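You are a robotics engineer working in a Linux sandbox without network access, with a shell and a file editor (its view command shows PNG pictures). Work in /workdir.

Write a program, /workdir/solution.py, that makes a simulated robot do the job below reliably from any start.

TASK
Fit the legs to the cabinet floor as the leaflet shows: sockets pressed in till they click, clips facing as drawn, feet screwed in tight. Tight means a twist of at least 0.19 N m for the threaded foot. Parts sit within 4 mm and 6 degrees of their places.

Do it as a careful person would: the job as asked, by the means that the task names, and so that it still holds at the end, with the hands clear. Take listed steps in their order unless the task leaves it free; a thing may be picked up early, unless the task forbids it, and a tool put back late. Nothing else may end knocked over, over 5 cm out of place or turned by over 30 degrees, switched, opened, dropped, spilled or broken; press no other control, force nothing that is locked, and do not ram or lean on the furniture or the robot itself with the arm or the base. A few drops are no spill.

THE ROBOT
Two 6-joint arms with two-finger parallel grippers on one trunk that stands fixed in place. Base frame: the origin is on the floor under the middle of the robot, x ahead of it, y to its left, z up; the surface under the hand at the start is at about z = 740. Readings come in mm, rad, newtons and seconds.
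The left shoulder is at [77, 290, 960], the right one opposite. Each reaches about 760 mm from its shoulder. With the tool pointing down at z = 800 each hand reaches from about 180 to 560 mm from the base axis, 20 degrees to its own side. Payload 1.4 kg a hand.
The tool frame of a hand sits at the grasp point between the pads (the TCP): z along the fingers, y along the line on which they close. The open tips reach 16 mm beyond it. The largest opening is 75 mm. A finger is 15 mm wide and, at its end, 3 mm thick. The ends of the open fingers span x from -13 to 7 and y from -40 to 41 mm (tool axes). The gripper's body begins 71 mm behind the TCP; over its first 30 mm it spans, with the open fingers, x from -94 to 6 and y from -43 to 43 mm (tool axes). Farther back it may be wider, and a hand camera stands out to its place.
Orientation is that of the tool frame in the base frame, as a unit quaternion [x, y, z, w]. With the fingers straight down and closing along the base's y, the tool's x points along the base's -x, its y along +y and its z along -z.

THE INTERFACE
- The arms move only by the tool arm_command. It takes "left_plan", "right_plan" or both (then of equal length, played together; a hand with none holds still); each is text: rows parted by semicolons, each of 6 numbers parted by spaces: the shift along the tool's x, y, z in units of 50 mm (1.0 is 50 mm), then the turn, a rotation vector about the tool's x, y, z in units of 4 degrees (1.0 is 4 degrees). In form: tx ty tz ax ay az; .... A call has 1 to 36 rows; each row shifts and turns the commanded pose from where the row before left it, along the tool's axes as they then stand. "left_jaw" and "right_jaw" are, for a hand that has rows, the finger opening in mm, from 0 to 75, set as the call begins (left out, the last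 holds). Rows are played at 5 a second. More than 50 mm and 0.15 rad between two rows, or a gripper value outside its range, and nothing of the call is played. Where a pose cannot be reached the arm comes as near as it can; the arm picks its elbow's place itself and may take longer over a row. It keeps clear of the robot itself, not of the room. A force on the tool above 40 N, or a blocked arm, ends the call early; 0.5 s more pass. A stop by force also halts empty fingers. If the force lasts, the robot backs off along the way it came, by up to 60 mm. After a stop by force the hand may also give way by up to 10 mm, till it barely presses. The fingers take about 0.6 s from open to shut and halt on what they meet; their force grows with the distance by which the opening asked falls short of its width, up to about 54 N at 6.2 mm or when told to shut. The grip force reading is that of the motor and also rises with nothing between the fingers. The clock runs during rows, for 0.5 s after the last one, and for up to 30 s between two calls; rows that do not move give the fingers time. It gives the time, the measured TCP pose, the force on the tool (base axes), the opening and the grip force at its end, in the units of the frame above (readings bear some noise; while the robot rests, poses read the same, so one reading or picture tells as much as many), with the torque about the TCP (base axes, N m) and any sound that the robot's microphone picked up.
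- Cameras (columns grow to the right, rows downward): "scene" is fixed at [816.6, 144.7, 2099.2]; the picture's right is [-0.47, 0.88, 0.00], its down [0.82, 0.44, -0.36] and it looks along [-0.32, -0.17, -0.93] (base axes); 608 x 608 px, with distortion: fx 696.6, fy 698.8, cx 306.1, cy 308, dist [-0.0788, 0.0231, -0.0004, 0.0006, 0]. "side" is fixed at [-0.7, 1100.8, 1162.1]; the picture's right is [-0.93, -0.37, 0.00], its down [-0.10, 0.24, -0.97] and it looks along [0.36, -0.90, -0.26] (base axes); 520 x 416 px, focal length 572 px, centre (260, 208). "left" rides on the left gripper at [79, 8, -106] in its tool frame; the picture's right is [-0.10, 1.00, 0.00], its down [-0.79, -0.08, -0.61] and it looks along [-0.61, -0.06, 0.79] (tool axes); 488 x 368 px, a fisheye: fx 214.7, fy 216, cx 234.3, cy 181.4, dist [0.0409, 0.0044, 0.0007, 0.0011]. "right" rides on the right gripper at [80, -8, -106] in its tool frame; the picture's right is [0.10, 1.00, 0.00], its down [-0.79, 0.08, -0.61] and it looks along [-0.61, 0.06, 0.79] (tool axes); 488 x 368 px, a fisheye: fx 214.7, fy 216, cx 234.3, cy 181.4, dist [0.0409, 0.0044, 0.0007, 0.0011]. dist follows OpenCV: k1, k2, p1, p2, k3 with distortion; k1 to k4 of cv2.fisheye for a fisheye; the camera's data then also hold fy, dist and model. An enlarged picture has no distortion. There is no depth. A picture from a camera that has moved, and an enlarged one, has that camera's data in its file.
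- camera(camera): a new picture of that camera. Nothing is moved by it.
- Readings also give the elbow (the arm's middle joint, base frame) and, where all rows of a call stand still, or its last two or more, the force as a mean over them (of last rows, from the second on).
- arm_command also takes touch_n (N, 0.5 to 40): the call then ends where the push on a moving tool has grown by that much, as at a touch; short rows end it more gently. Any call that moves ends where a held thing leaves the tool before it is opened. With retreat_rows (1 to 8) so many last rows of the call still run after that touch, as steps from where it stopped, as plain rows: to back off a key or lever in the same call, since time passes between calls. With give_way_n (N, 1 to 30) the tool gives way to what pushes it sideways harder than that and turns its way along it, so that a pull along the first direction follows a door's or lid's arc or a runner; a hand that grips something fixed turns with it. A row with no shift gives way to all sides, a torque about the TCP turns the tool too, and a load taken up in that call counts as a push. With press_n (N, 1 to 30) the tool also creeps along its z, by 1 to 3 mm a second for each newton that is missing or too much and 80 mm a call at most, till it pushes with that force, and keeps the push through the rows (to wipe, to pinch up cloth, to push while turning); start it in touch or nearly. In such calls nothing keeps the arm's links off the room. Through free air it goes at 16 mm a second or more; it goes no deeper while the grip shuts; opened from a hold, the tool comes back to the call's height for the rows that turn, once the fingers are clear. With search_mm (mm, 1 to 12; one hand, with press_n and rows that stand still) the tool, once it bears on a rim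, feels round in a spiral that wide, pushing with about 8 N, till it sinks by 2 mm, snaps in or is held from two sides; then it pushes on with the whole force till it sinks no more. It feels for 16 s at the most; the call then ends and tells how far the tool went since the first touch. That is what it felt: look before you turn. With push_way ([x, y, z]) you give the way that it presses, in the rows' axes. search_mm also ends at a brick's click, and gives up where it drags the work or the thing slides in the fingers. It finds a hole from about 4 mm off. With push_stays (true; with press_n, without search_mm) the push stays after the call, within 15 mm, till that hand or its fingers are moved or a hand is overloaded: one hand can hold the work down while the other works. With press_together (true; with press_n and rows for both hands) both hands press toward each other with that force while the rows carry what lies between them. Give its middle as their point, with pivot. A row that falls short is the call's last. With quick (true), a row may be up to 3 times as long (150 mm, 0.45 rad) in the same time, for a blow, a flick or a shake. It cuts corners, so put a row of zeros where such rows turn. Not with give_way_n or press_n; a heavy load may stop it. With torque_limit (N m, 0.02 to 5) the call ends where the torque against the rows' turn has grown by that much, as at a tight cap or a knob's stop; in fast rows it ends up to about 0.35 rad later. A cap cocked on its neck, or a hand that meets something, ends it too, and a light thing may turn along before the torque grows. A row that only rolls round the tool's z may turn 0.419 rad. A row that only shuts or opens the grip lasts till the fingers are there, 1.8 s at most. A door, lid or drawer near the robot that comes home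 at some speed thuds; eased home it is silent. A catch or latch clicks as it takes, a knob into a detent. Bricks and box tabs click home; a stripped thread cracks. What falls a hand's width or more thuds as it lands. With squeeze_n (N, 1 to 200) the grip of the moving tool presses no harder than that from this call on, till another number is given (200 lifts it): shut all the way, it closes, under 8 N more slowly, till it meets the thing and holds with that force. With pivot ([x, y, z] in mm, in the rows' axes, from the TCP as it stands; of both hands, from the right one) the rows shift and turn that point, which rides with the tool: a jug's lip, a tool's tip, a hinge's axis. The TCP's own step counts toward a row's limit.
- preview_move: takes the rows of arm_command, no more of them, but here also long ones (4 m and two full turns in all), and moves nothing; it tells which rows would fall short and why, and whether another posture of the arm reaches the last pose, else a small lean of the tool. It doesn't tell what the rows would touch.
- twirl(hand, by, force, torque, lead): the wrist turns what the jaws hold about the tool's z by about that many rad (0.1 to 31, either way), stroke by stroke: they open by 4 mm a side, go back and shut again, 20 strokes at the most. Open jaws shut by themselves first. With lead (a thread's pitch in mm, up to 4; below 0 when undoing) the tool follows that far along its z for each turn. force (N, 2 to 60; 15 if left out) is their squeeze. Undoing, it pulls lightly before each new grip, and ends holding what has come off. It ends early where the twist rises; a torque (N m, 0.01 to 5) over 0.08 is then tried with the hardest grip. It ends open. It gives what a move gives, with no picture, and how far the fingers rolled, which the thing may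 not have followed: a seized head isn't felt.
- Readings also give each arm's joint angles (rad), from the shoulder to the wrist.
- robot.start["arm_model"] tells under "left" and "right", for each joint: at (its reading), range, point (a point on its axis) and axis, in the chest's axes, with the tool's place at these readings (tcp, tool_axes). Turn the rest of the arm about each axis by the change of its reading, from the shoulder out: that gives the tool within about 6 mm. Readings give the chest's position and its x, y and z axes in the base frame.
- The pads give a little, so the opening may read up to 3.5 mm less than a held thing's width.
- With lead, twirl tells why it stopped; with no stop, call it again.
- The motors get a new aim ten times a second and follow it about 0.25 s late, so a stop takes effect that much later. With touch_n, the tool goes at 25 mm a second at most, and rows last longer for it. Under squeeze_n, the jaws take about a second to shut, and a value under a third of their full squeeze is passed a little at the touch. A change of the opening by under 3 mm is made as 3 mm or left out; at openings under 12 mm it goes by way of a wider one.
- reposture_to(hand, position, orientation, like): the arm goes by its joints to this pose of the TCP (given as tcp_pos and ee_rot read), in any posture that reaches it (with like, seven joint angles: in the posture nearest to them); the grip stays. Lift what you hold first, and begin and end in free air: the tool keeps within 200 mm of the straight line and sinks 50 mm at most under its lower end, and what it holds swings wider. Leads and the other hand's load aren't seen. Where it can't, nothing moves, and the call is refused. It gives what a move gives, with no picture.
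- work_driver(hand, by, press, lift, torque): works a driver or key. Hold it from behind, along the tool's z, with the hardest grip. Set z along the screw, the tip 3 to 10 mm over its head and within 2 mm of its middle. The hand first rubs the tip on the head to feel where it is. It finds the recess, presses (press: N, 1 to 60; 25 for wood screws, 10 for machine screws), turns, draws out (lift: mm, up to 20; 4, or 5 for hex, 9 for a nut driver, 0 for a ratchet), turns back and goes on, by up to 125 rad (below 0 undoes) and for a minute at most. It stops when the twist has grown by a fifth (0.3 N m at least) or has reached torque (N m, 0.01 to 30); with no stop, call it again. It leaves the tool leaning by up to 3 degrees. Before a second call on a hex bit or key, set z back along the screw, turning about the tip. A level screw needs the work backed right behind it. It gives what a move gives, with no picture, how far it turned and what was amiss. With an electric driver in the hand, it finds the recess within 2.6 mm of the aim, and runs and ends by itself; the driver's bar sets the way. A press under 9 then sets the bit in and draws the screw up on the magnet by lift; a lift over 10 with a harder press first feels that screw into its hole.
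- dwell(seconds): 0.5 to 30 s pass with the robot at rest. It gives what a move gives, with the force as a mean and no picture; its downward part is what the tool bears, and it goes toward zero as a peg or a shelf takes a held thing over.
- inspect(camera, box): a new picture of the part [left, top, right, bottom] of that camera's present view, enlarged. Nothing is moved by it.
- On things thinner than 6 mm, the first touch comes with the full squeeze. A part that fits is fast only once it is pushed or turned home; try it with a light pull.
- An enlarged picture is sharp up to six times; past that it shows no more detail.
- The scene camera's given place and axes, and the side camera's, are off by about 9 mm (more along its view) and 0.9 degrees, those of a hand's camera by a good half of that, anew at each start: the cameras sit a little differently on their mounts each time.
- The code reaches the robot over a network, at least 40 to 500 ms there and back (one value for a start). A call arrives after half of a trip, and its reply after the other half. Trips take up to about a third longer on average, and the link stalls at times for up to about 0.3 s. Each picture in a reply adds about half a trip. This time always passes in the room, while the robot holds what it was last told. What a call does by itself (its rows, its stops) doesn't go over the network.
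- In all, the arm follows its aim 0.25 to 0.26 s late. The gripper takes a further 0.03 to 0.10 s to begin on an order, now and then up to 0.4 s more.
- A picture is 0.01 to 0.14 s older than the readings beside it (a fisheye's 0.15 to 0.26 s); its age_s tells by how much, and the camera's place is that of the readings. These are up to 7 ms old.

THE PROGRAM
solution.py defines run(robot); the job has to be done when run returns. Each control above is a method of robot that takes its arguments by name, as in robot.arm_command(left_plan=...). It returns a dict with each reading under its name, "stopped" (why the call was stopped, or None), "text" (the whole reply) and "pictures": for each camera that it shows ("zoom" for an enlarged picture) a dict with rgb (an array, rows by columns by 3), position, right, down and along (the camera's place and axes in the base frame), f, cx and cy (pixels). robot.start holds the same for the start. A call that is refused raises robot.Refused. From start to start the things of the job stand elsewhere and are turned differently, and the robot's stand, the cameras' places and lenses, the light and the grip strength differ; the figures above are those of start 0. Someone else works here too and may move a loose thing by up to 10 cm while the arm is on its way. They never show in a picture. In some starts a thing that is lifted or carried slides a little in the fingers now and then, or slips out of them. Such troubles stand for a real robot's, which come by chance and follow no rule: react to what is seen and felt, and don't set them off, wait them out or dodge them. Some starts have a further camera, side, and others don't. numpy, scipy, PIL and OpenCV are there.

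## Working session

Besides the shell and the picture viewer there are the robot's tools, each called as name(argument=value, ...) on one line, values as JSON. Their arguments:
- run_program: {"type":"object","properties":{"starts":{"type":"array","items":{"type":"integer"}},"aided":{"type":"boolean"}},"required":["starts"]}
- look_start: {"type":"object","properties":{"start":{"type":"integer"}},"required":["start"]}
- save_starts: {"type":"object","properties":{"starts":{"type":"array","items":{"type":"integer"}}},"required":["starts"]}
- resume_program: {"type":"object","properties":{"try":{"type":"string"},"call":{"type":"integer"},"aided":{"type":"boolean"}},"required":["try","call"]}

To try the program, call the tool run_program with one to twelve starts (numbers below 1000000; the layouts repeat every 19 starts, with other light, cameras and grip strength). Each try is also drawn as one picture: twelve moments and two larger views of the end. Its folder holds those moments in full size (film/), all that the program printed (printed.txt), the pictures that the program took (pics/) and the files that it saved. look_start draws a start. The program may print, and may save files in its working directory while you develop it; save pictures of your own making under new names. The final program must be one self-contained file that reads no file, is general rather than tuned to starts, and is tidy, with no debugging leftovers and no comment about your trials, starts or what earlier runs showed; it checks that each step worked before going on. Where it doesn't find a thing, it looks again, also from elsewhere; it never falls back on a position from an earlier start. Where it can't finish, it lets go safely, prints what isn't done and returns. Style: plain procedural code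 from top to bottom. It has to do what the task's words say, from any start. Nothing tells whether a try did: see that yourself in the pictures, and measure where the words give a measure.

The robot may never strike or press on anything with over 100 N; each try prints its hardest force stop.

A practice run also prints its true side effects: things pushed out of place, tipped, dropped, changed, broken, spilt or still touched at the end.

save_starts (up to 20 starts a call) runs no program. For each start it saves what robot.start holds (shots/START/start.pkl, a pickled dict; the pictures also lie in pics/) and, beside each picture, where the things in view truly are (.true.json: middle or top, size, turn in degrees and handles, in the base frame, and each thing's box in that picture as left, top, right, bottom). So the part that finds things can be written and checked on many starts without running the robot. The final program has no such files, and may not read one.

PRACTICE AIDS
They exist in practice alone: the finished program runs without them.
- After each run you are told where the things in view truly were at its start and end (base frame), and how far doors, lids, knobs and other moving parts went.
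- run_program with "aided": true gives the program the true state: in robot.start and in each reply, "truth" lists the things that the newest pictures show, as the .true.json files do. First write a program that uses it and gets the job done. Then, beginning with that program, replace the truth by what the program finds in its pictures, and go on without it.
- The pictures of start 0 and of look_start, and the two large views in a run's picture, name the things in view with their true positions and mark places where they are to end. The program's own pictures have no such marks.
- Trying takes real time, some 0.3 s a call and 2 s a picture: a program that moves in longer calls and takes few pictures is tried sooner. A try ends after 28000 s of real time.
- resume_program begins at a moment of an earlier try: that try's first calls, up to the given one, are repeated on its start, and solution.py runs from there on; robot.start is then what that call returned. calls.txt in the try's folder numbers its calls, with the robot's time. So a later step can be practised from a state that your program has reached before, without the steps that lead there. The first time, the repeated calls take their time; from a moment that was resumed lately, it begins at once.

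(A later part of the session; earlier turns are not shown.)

View /workdir/v/m.png

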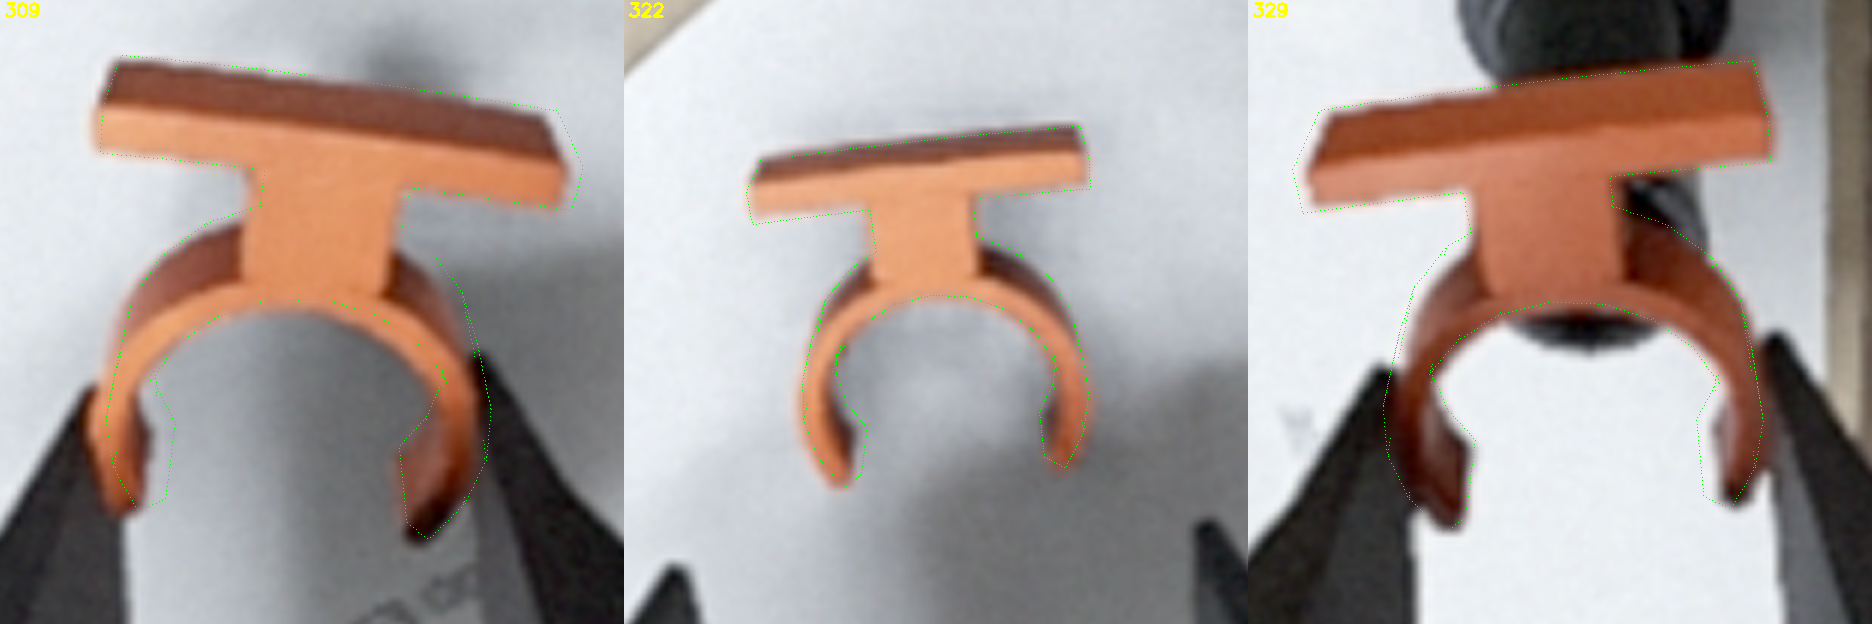

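```bash
cd /workdir; ls; wc -l src/*.py; nproc
```

```text
run 025 (start 14): first 4 sockets OK with k_travel,l_survey,m_handle,n_screw,y_run,z_dev; dev.json {until,resume}; log in runs/*/log.txt
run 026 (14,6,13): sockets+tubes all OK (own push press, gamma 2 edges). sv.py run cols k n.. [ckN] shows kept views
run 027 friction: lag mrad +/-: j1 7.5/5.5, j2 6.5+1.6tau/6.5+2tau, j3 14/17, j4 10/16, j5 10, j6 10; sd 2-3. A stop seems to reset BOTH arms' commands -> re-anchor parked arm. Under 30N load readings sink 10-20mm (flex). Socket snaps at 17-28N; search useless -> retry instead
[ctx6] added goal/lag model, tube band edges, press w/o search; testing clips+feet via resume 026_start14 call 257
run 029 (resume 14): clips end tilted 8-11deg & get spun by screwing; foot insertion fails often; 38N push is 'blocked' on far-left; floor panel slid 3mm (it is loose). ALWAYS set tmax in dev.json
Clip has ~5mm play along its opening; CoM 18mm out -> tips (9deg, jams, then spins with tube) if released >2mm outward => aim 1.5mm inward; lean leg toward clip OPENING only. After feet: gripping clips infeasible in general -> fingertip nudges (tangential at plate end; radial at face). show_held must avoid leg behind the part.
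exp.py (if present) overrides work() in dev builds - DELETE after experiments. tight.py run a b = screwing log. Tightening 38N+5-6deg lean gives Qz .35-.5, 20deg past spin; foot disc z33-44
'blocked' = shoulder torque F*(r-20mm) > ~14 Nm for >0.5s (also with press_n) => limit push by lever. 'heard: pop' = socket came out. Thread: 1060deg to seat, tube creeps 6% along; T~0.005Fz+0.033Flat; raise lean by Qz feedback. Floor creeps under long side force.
an1.py
an10.py
an11.py
an12.py
an13.py
an14.py
an15.py
an16.py
an17.py
an18.py
an19.py
an2.py
an20.py
an21.py
an22.py
an23.py
an24.py
an25.py
an3.py
an4.py
an5.py
an6.py
an7.py
an8.py
an9.py
build.py
cal.pkl
dev.json
dev.py
exp_common.py
kv.py
mont.py
old_locate.py
pics
runs
shots
solution.py
src
src_old_ctx2
src_old_ctx3
src_old_ctx4
src_old_ctx5
start0
sv.py
t1.py
t2.py
t3.py
t4.py
t5.py
t6.py
tight.py
tr.py
v
x1.py
x10.py
x2.py
x3.py
x4.py
x5.py
x6.py
x7.py
x8.py
x9.py
xcommon.py
   96 src/a_kin.py
   56 src/b_cam.py
   25 src/b_dev.py
  128 src/c_fit.py
   95 src/d_shapes.py
   49 src/e_locate.py
   83 src/f_arm.py
   87 src/g_move.py
   59 src/h_look.py
  170 src/i_find.py
  191 src/j_plan.py
   54 src/k_travel.py
   68 src/l_survey.py
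  192 src/m_handle.py
   76 src/n_screw.py
   76 src/y_run.py
   42 src/z_dev.py
 1547 total
2
```

```bash
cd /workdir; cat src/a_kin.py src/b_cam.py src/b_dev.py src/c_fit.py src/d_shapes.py
```

```text
import cv2
import numpy as np
from scipy.spatial import ConvexHull
from scipy.spatial.transform import Rotation as Rot

UP = np.array([0.0, 0.0, 1.0])

def frame(R=np.eye(3), p=(0, 0, 0)):
    T = np.zeros(np.broadcast_shapes(np.shape(R)[:-2], np.shape(p)[:-1]) + (4, 4))
    T[..., :3, :3] = R
    T[..., :3, 3] = p
    T[..., 3, 3] = 1
    return T

def turn(v):
    v = np.array(v, float)
    return Rot.from_rotvec(v.reshape(-1, 3)).as_matrix().reshape(v.shape + (3,))

def turn_of(R):
    return Rot.from_matrix(np.reshape(R, (-1, 3, 3))).as_rotvec().reshape(np.shape(R)[:-1])

def unit(v):
    return v / (np.linalg.norm(v, axis=-1, keepdims=True) + 1e-12)

def moved(T, P):
    P = np.asarray(P, float)
    return P @ np.swapaxes(T[..., :3, :3], -1, -2) + (T[..., None, :3, 3] if P.ndim > 1 else T[..., :3, 3])

def nudge(x):
    return frame(turn(x[..., 3:]), x[..., :3])

def gap(A, B):
    """The nudge, in A's axes, that takes frame A to frame B."""
    D = np.linalg.inv(A) @ B
    return np.concatenate([D[..., :3, 3], turn_of(D[..., :3, :3])], -1)

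def raised(T, by):
    return frame(p=np.multiply.outer(by, UP)) @ T

def read_chain(start, hand):
    model = start["arm_model"][hand]
    used = [i for i, a in enumerate(model["axis"]) if np.linalg.norm(a) > 0.5]
    origin = np.round(np.array(start["chest position"], float))
    axis, point = unit(np.array(model["axis"], float)[used]), np.array(model["point"])[used] + origin
    twist = np.zeros((6, 4, 4))
    twist[:, :3, :3] = np.cross(np.eye(3), axis[:, None])
    twist[:, :3, 3] = np.cross(point, axis)
    axes = Rot.from_matrix(np.array(model["tool_axes"], float).T).as_matrix()
    chain = {"used": used, "at": np.array(model["at"])[used], "range": np.array(model["range"])[used],
             "point": point, "axis": axis, "twist": twist, "tool": frame(axes, np.array(model["tcp"]) + origin)}
    return dict(chain, upright=skeleton(chain, np.zeros(6)))

def skeleton(chain, q):
    """The tool's pose, and the axis of each joint with a point on it."""
    d = (q - chain["at"])[..., None, None]
    links = np.eye(4) + np.sin(d) * chain["twist"] + (1 - np.cos(d)) * (chain["twist"] @ chain["twist"])
    for i in range(1, 6):
        links[..., i, :, :] = links[..., i - 1, :, :] @ links[..., i, :, :]
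    axes = (links[..., :3, :3] @ chain["axis"][..., None])[..., 0]
    points = (links[..., :3, :3] @ chain["point"][..., None])[..., 0] + links[..., :3, 3]
    return links[..., 5, :, :] @ chain["tool"], axes, points

def forward(chain, q):
    """The tool's pose and its Jacobian in the base's axes."""
    T, axes, points = skeleton(chain, q)
    return T, np.swapaxes(np.concatenate([np.cross(axes, T[..., None, :3, 3] - points), axes], -1), -1, -2)

def solve_joints(chain, goal):
    """Closed-form joint angles of an arm with a turning base, three parallel hinges and two wrist joints."""
    T, axes, points = chain["upright"]
    base, shoulder, elbow, hinge = points[:4]
    wrist = np.array([points[5, 0], base[1], points[5, 2]])
    x, y, z = np.moveaxis(moved(goal @ np.linalg.inv(T), wrist) - base, -1, 0)
    heading = np.arctan2(y, x)
    M = turn(np.multiply.outer(-heading, UP)) @ goal[..., :3, :3] @ T[:3, :3].T
    s = np.sign(axes[4, 0])
    slant = np.arctan2(s * M[..., 0, 1], s * M[..., 2, 1]) % (2 * np.pi)
    last, fore, upper = wrist[2] - hinge[2], (hinge - elbow)[[0, 2]], elbow[2] - shoulder[2]
    out = np.hypot(x, y) + base[0] - shoulder[0] - last * np.sin(slant)
    up = z + base[2] - shoulder[2] - last * np.cos(slant)
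    length = np.hypot(*fore)
    bend = np.arccos(np.clip((out ** 2 + up ** 2 - upper ** 2 - length ** 2) / (2 * upper * length), -1, 1))
    q2 = np.arctan2(out, up) - np.arctan2(length * np.sin(bend), upper + length * np.cos(bend))
    q3 = bend - np.arctan2(*fore)
    return np.stack([heading * np.sign(axes[0, 2]), q2, q3, slant - q2 - q3, np.arccos(np.clip(M[..., 1, 1], -1, 1)),
                     np.arctan2(s * M[..., 1, 0], -s * M[..., 1, 2])], -1)

def inverse(chain, goal):
    """Joint angles for one pose or many, with the small skews of the true axes worked in."""
    q = solve_joints(chain, goal)
    better = solve_joints(chain, goal @ np.linalg.inv(skeleton(chain, q)[0]) @ goal)
    return np.where(np.abs(better - q).max(-1, keepdims=True) < 0.05, better, q)

def leeway(chain, q):
    """How far the tightest joint is from its stop, or the elbow from full stretch; below 0 is out of reach."""
    return np.minimum(np.minimum(q - chain["range"][:, 0], chain["range"][:, 1] - q).min(-1), (q[..., 2] - 0.45) / 2)

def view_of(picture):
    R = np.array([picture["right"], picture["down"], picture["along"]], float).T
    f = float(picture["f"])
    return {"rgb": np.asarray(picture["rgb"]), "T": frame(Rot.from_matrix(R).as_matrix(), picture["position"]),
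            "f": np.array([f, picture.get("fy") or f], float), "c": np.array([picture["cx"], picture["cy"]], float) - 0.5,
            "model": picture.get("model"), "dist": picture.get("dist")}

def to_pixels(view, P):
    """Points in the camera's own axes -> pixels."""
    x, y, z = P[..., 0], P[..., 1], P[..., 2]
    if view["model"] == "fisheye":
        k = view["dist"]
        r = np.hypot(x, y) + 1e-9
        t = np.arctan2(r, z)
        t2 = t * t
        s = t * (1 + t2 * (k[0] + t2 * (k[1] + t2 * (k[2] + t2 * k[3])))) / r
        x, y = x * s, y * s
    else:
        z = np.maximum(z, 1.0)
        x, y = x / z, y / z
        if view["dist"] is not None:
            k1, k2, p1, p2, k3 = view["dist"]
            r2 = np.minimum(x * x + y * y, 2.0)
            s = 1 + r2 * (k1 + r2 * (k2 + r2 * k3))
            x, y = x * s + 2 * p1 * x * y + p2 * (r2 + 2 * x * x), y * s + p1 * (r2 + 2 * y * y) + 2 * p2 * x * y
    return np.stack([x, y], -1) * view["f"] + view["c"]

def project(view, P):
    return to_pixels(view, (np.asarray(P, float) - view["T"][:3, 3]) @ view["T"][:3, :3])

def rays(view, uv):
    """Pixels -> unit directions in the base frame."""
    xy = (np.asarray(uv, float) - view["c"]) / view["f"]
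    if view["model"] == "fisheye":
        k = view["dist"]
        r = np.linalg.norm(xy, axis=-1, keepdims=True) + 1e-9
        t = r.copy()
        for _ in range(12):
            t2 = t * t
            t = r / (1 + t2 * (k[0] + t2 * (k[1] + t2 * (k[2] + t2 * k[3]))))
        d = np.concatenate([xy / r * np.sin(t), np.cos(t)], -1)
    else:
        d = np.concatenate([xy, np.ones_like(xy[..., :1])], -1)
        for _ in range(8 if view["dist"] is not None else 0):
            d[..., :2] += (uv - to_pixels(view, d)) / view["f"]
        d /= np.linalg.norm(d, axis=-1, keepdims=True)
    return d @ view["T"][:3, :3].T

def on_level(view, uv, z):
    d, o = rays(view, uv), view["T"][:3, 3]
    return o + d * ((z - o[2]) / np.minimum(d[..., 2:], -1e-3))

def sample(image, uv):
    uv = np.asarray(uv, np.float32)
    return cv2.remap(image, uv[..., 0], uv[..., 1], cv2.INTER_LINEAR, borderMode=cv2.BORDER_REPLICATE)
import pickle, time, os  #DEV
np.set_printoptions(suppress=True, precision=2, linewidth=200)  #DEV
KEPT, DEV = [], {"robot": None, "log": None, "centre": None}  #DEV
def keep(view):  #DEV
    view["n"] = getattr(DEV["robot"], "n", 0)  #DEV
    KEPT.append(view)  #DEV
def log(*a):  #DEV
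    r = DEV["robot"]  #DEV
    print(*(["#%d t%.0f c%.0f" % (r.n, r.clock, time.process_time())] if r else []), *a, file=DEV["log"], flush=True)  #DEV
def show(x): return "(%.1f %.1f %.1f | %.1f %.1f %.1f)" % (*x[:3], *np.degrees(x[3:]))  #DEV
def notes(r): return [l for l in r["text"].split("\n") if not l.startswith(("left_", "right_", "clock", "chest")) and "joints allow" not in l and not l.startswith(("stops so", "stopped in"))]  #DEV
def rep(arm, tag=""):  #DEV
    r, h = arm["reply"], arm["hand"]  #DEV
    log(tag, h[0], true_pose(arm)[:3, 3].round(1), "F", r.get(h + "_mean force", r[h + "_wrist_force"]), "Q", r[h + "_torque"], "w", r[h + "_gripper_width"], (r["stopped"] or "")[28:110], notes(r) or "")  #DEV
def versus(part, tag="", fresh=False):  #DEV
    r = DEV["robot"]  #DEV
    if not r or not r.truth: return  #DEV
    if fresh: r.camera(camera="scene")  #DEV
    kind, T = part["kind"], part["T"]  #DEV
    mid = moved(T, [11 * (kind == "clip"), 0, HEIGHT[kind] / 2])  #DEV
    ts = [t for t in r.truth if kind in t["name"]]  #DEV
    if not ts: return log("   truth", tag, kind, "not seen")  #DEV
    t = min(ts, key=lambda t: np.linalg.norm(np.array(t["centre"]) - DEV["centre"] - mid))  #DEV
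    yaw = np.degrees(np.arctan2(T[1, 0], T[0, 0])) + 90  #DEV
    log("   truth", tag, kind, np.array(t["centre"]) - DEV["centre"], "est-truth", (mid - t["centre"] + DEV["centre"]).round(1), "tilt %s/%.1f" % (t["tilt"], np.degrees(np.arccos(min(1, T[2, 2])))), "yaw %s" % t["yaw"] + ("/%.1f" % ((yaw + 180) % 360 - 180) if kind == "clip" else ""), t["foot_top_z"])  #DEV

BLUE, GREY, ORANGE, DARK = range(4)

def layers(view):
    """Images in which the floor, the board, a clip and a black part stand above what lies round them."""
    if "layers" not in view:
        v = np.log(cv2.GaussianBlur(view["rgb"].astype(np.float32), (0, 0), 0.6) + 60)
        view["layers"] = np.dstack([v[..., 2], v[..., 1], v[..., 0] - 0.7 * v[..., 1] - 0.3 * v[..., 2], 1.2 * v[..., 2] - 2.2 * v[..., 0]])
    return view["layers"]

def in_sight(view, uv, margin=3):
    h, w = view["rgb"].shape[:2]
    ok = (uv[..., 0] > margin) & (uv[..., 0] < w - 1 - margin) & (uv[..., 1] > margin) & (uv[..., 1] < h - 1 - margin)
    if view["model"] == "fisheye":
        ok &= np.linalg.norm((uv - view["c"]) / view["f"], axis=-1) < 1.13
    if "hidden" in view:
        ij = np.clip(np.round(uv), 0, [w - 1, h - 1]).astype(int)
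        ok &= view["hidden"][ij[..., 1], ij[..., 0]] == 0
    return ok

def hull_order(V, eye):
    """Indices of a convex piece's corners that form its outline as seen from eye."""
    d = V - eye
    z = unit(unit(d).mean(0))
    x = unit(np.cross(z, np.eye(3)[np.abs(z).argmin()]))
    flat = np.stack([d @ x, d @ np.cross(z, x)], 1) / np.maximum(d @ z, 1e-3)[:, None]
    return cv2.convexHull((1000 * flat).astype(np.float32), returnPoints=False)[:, 0]

def sight_planes(V, eye):
    """Outline corners of a convex piece, and the outward normals of the planes from eye through its outline."""
    ring = V[hull_order(V, eye)]
    n = unit(np.cross(ring - eye, np.roll(ring, -1, 0) - eye))
    return ring, n * -np.sign(n @ (V.mean(0) - eye))[:, None]

def outline(pieces, eye, layer, step=1.5):
    """Edge points of the silhouette of several convex pieces: places, outward ways, layers."""
    cones = [sight_planes(V, eye) for V in pieces]
    points, ways = [], []
    for i, (ring, n) in enumerate(cones):
        side = np.roll(ring, -1, 0) - ring
        seen = np.linalg.norm(np.cross(side, unit(ring - eye)), axis=1) + 1e-9
        ends = np.cumsum(seen)
        at = np.arange(step / 2, ends[-1], step)
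        k = np.searchsorted(ends, at)
        P = ring[k] + side[k] * (1 - (ends[k] - at) / seen[k])[:, None]
        free = np.ones(len(P), bool)
        for j, (_, m) in enumerate(cones):
            if j != i:
                free &= ((P + 0.6 * n[k] - eye) @ m.T).max(1) > 0
        points.append(P[free])
        ways.append(n[k][free])
    P = np.vstack(points)
    return P, np.vstack(ways), np.full(len(P), layer)

def paint(view, pieces, T=np.eye(4), grow=0):
    """Mask of the pixels that convex pieces cover."""
    mask = np.zeros(view["rgb"].shape[:2], np.uint8)
    for V in pieces:
        V = moved(T, V)
        if view["model"] != "fisheye" and ((V - view["T"][:3, 3]) @ view["T"][:3, 2]).max() < 5:
            continue
        ring = V[hull_order(V, view["T"][:3, 3])]
        t = np.arange(12 if len(ring) < 12 else 3)[None, :, None] / (12 if len(ring) < 12 else 3)
        P = ring[:, None] + t * (np.roll(ring, -1, 0) - ring)[:, None]
        uv = np.clip(project(view, P.reshape(-1, 3)), -8000, 8000)
        cv2.fillPoly(mask, [np.round(8 * uv).astype(np.int32)], 1, shift=3)
    return cv2.dilate(mask, cv2.getStructuringElement(cv2.MORPH_ELLIPSE, (2 * grow + 1,) * 2)) if grow else mask

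def edge_pixels(view, P, way):
    """Pixels of edge points, the edges' normals in the picture, and pixels along these per mm of the points."""
    uv = project(view, P)
    G = np.stack([project(view, P + e) - uv for e in 0.01 * np.eye(3)], 2) / 0.01
    t = np.einsum("nij,nj->ni", G, np.cross(way, P - view["T"][:3, 3]))
    n = unit(np.stack([t[:, 1], -t[:, 0]], 1))
    n *= np.sign(np.einsum("ni,nij,nj->n", n, G, way))[:, None]
    return uv, n, np.einsum("ni,nij->nj", n, G)

def find_drops(image, layer, uv, n, reach, least):
    """Along each normal, the offset and height of the best step down within reach."""
    steps = np.arange(-reach - 1.5, reach + 1.51, 0.5)
    t = np.stack([n[:, 1], -n[:, 0]], 1)
    at = uv[:, None] + steps[None, :, None] * n[:, None]
    rows = np.arange(len(uv))
    line = sum(sample(image, at + k * t[:, None])[rows, :, layer] for k in (-1, 0, 1)) / 3
    drop = line[:, :-4] - line[:, 4:]
    a, b, c = drop[:, :-2], drop[:, 1:-1], drop[:, 2:]
    merit = np.where((b >= a) & (b > c) & (b > least), np.abs(b) ** 0.7, 0) / (1 + (steps[3:-3] / reach) ** 2)
    i = merit.argmax(1)
    sign = np.where(layer == DARK, -1, 1)[:, None]
    near = sign * np.exp(2 * sign * line[rows[:, None], i[:, None] + np.arange(7)])
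    slope = np.maximum(near[:, :-1] - near[:, 1:], 0) ** 2 + 1e-12
    offset = steps[i + 3] + slope @ np.linspace(-1.25, 1.25, 6) / slope.sum(1)
    return offset, np.where(merit[rows, i] > 0, b[rows, i], 0)

def fit_edges(views, edges_of, place, doubt, reaches, x=None):
    """Fits the pose place(x) of a shape to the pictures, with x drawn toward 0 by its doubt.

    edges_of(eye) gives the shape's edges in its own frame; reaches are the search widths in pixels of each round.
    Gives x, the number of edge points matched, the number in sight, and the information matrix of x.
    """
    doubt = np.asarray(doubt, float)
    x = np.zeros(len(doubt)) if x is None else np.array(x, float)
    prior = np.diag(1 / doubt ** 2)
    for reach in reaches:
        T = place(x)
        slopes = [(place(x + e) - T) / e.sum() for e in np.diag(1e-3 * doubt)]
        found = []
        for view in views:
            P, way, layer = edges_of(moved(np.linalg.inv(T), view["T"][:3, 3]))
            uv, n, G = edge_pixels(view, moved(T, P), way @ T[:3, :3].T)
            ok = in_sight(view, uv)
            if ok.any():
                offset, height = find_drops(layers(view), layer[ok], uv[ok], n[ok], reach, 0.06)
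                J = np.stack([np.sum(G[ok] * moved(S, P[ok]), 1) for S in slopes], 1)
                found.append(np.column_stack([offset, height, J]))
                view["fit"] = (uv[ok], n[ok], offset, height)  #DEV
        if not found:
            return x, 0, 0, prior
        found = np.vstack(found)
        offset, height, J = found[:, 0], found[:, 1], found[:, 2:]
        scale = max(0.45 * reach, 0.9)
        d = np.zeros(len(x))
        for s in (2 * scale, 1.4 * scale, scale, scale):
            w = np.minimum(height / 0.2, 1) * np.maximum(0, 1 - ((offset - J @ d) / s) ** 2) ** 2 / scale ** 2
            H = J.T @ (J * w[:, None]) + prior
            d = np.linalg.solve(H, J.T @ (w * offset) - prior @ x)
        x = x + d
    return x, int(np.sum((height > 0) & (np.abs(offset - J @ d) < scale))), len(offset), H

TABLE_Z, BOARD_Z, FLOOR_Z = 740.0, 752.0, 770.0
FLOOR_X, FLOOR_Y, GREEN = 132.0, 210.0, 18.0
BOARD = (-175.0, 144.5, -440.0, 440.0)
HOLE_X, HOLE_Y, HOLE_R = 85.0, 160.0, 17.5
HOLES = [(HOLE_X, HOLE_Y), (HOLE_X, -HOLE_Y), (-HOLE_X, HOLE_Y), (-HOLE_X, -HOLE_Y)]

def drum(r, z0, z1, n=32, top=None):
    t = np.arange(n) * 2 * np.pi / n
    return np.array([(s * np.cos(a), s * np.sin(a), z) for z, s in ((z0, r), (z1, top or r)) for a in t])

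def block(x0, x1, y0, y1, z0, z1):
    return np.array([(x, y, z) for x in (x0, x1) for y in (y0, y1) for z in (z0, z1)], float)

def ring_piece(a0, a1):
    return np.array([(r * np.cos(a), r * np.sin(a), z) for a in np.radians([a0, a1]) for r in (16.6, 20.2) for z in (0, 14)])

# A part's frame lies at the middle of its underside, with z along its axis; a clip's plate faces its x.
SHAPES = {"socket": [drum(17, 0, 11), drum(28, 11, 14.5), drum(21.2, 14.5, 41, top=20.3)],
          "tube": [drum(16, 0, 105)],
          "foot": [np.vstack([drum(9, 0, 0)[:32], drum(11, 2, 33)]), drum(27.7, 33, 44)],
          "clip": [ring_piece(a, a + 18.1) for a in np.arange(14) * 18.1 - 126.7]
                  + [block(18, 30, -6.5, 6.5, 0, 14), block(29.5, 34, -22, 22, 0, 14)]}
BAND_Z, BORE_R = 92.0, 12.1
HEIGHT = {kind: max(V[:, 2].max() for V in pieces) for kind, pieces in SHAPES.items()}
MIDDLE = {kind: np.array([7.0 * (kind == "clip"), 0, HEIGHT[kind] / 2]) for kind in SHAPES}
# The turns in degrees, about the part's x or y, in which it can rest on a level top.
RESTS = {"socket": [(0, 0), (0, 45), (0, 106), (0, 180)], "tube": [(0, 0), (0, 90)], "foot": [(0, 0), (0, 62), (0, 180)],
         "clip": [(0, 0), (0, 90), (90, 0), (0, -90)]}
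FINGER = [(14, -5.7, 6.5, 2.4), (-16, -29, 10, 5.5), (-54, -50, 12, 25)]
SHELF = block(-80, 160, -430, 430, 750, 850)
# What stands round the floor: the leaflet, the rag, the cloth, the back wall and the board's holders.
FIXTURES = ([np.array([(x, y, z) for y in (-135, 305) for x, z in ((168, 740), (375, 1005), (440, 740))], float),
             block(165, 350, -430, -165, 740, 805), block(-200, 200, -760, -465, 740, 760), block(470, 500, -900, 460, 740, 1150)]
            + [drum(r, BOARD_Z, BOARD_Z + h, 12) + [x, side * y, 0] for side in (-1, 1)
               for x, y, r, h in ((43, 262, 22, 10), (109, 262, 22, 10), (37, 345, 18, 22), (120, 345, 18, 22))])

def ground(x, y):
    """The height of the top that lies at x, y."""
    on_board = (x > BOARD[0]) & (x < BOARD[1]) & (y > BOARD[2]) & (y < BOARD[3])
    return np.where((np.abs(x) < FLOOR_X) & (np.abs(y) < FLOOR_Y), FLOOR_Z, np.where(on_board, BOARD_Z, TABLE_Z))

def resting(kind, rest, heading=0.0, x=0.0, y=0.0, z=None):
    """The pose of a part that rests in this way with its middle over x, y."""
    R = turn(heading * UP) @ turn(np.radians([*rest, 0]))
    low = (np.vstack(SHAPES[kind]) @ R[2]).min()
    return frame(R, np.r_[[x, y] - R[:2] @ MIDDLE[kind], (ground(x, y) if z is None else z) - low])

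def middle(part):
    return moved(part["T"], MIDDLE[part["kind"]])

def faces(V):
    """The planes that bound a convex piece, as rows of an outward normal and an offset."""
    return np.unique(np.round(ConvexHull(V).equations, 5), axis=0)

FACES = {kind: [faces(V) for V in pieces] for kind, pieces in SHAPES.items()}

def outside_by(kind, P):
    """About how far points in a part's frame lie outside it; below 0 is inside."""
    return np.min([(P @ F[:, :3].T + F[:, 3]).max(-1) for F in FACES[kind]], 0)

def finger_pieces(opening):
    """Both fingers in the tool frame, from sections of (z, back x, front x, thickness)."""
    rings = [[(x, opening / 2 + y, z) for x in (back, front) for y in (0, thick)] for z, back, front, thick in FINGER]
    return [np.array(a + b) * [1, side, 1] for side in (-1, 1) for a, b in zip(rings, rings[1:])]

def jaw_pieces(opening):
    return finger_pieces(opening) + [block(-70, 12, side * opening / 2, side * (opening / 2 + 26), -68, -54) for side in (-1, 1)]

PALM = [block(-70, 11, -43, 43, -68, -58), block(-94, 6, -43, 43, -101, -68), drum(32, -200, -90, 12) - [44, 0, 0]]
CAMERA = [block(74, 100, -22, 22, -130, -102), block(0, 85, -12, 12, -122, -110)]

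def bench_edges(eye, open_holes):
    """Edges of the floor and its board that eye can see, in the floor's frame: places, outward ways, layers."""
    parts = []
    def line(a, b, z, way, layer, step):
        n = int(np.hypot(b[0] - a[0], b[1] - a[1]) / step)
        P = np.linspace([*a, z], [*b, z], n + 2)[1:-1]
        parts.append(np.column_stack([P, np.tile([*way, 0, layer], (n, 1))]))
    white = FLOOR_Y - GREEN
    for s in (-1, 1):
        line((s * FLOOR_X, -FLOOR_Y), (s * FLOOR_X, white), FLOOR_Z, (s, 0), BLUE, 5)
    line((-FLOOR_X, -FLOOR_Y), (FLOOR_X, -FLOOR_Y), FLOOR_Z, (0, -1), BLUE, 4)
    line((-FLOOR_X, white), (FLOOR_X, white), FLOOR_Z, (0, 1), BLUE, 4)
    x0, x1, y0, y1 = BOARD
    for a, b, way in (((x0, y0), (x0, y1), (-1, 0)), ((x1, y0), (x1, y1), (1, 0)),
                      ((x0, y0), (x1, y0), (0, -1)), ((x0, y1), (x1, y1), (0, 1))):
        line(a, b, BOARD_Z, way, GREY, 6)
    for x, y in open_holes:
        way = drum(1, 0, 0, 24)[:24]
        parts.append(np.column_stack([HOLE_R * way + [x, y, FLOOR_Z], -way, np.full(24, BLUE)]))
    E = np.vstack(parts)
    through = E[:, :2] + (eye[:2] - E[:, :2]) * (FLOOR_Z + 2 - BOARD_Z) / (eye[2] - BOARD_Z)
    E = E[(E[:, 2] > BOARD_Z) | np.any(np.abs(through) > [FLOOR_X + 2, FLOOR_Y + 2], 1)]
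    return E[:, :3], E[:, 3:6], E[:, 6].astype(int)
```

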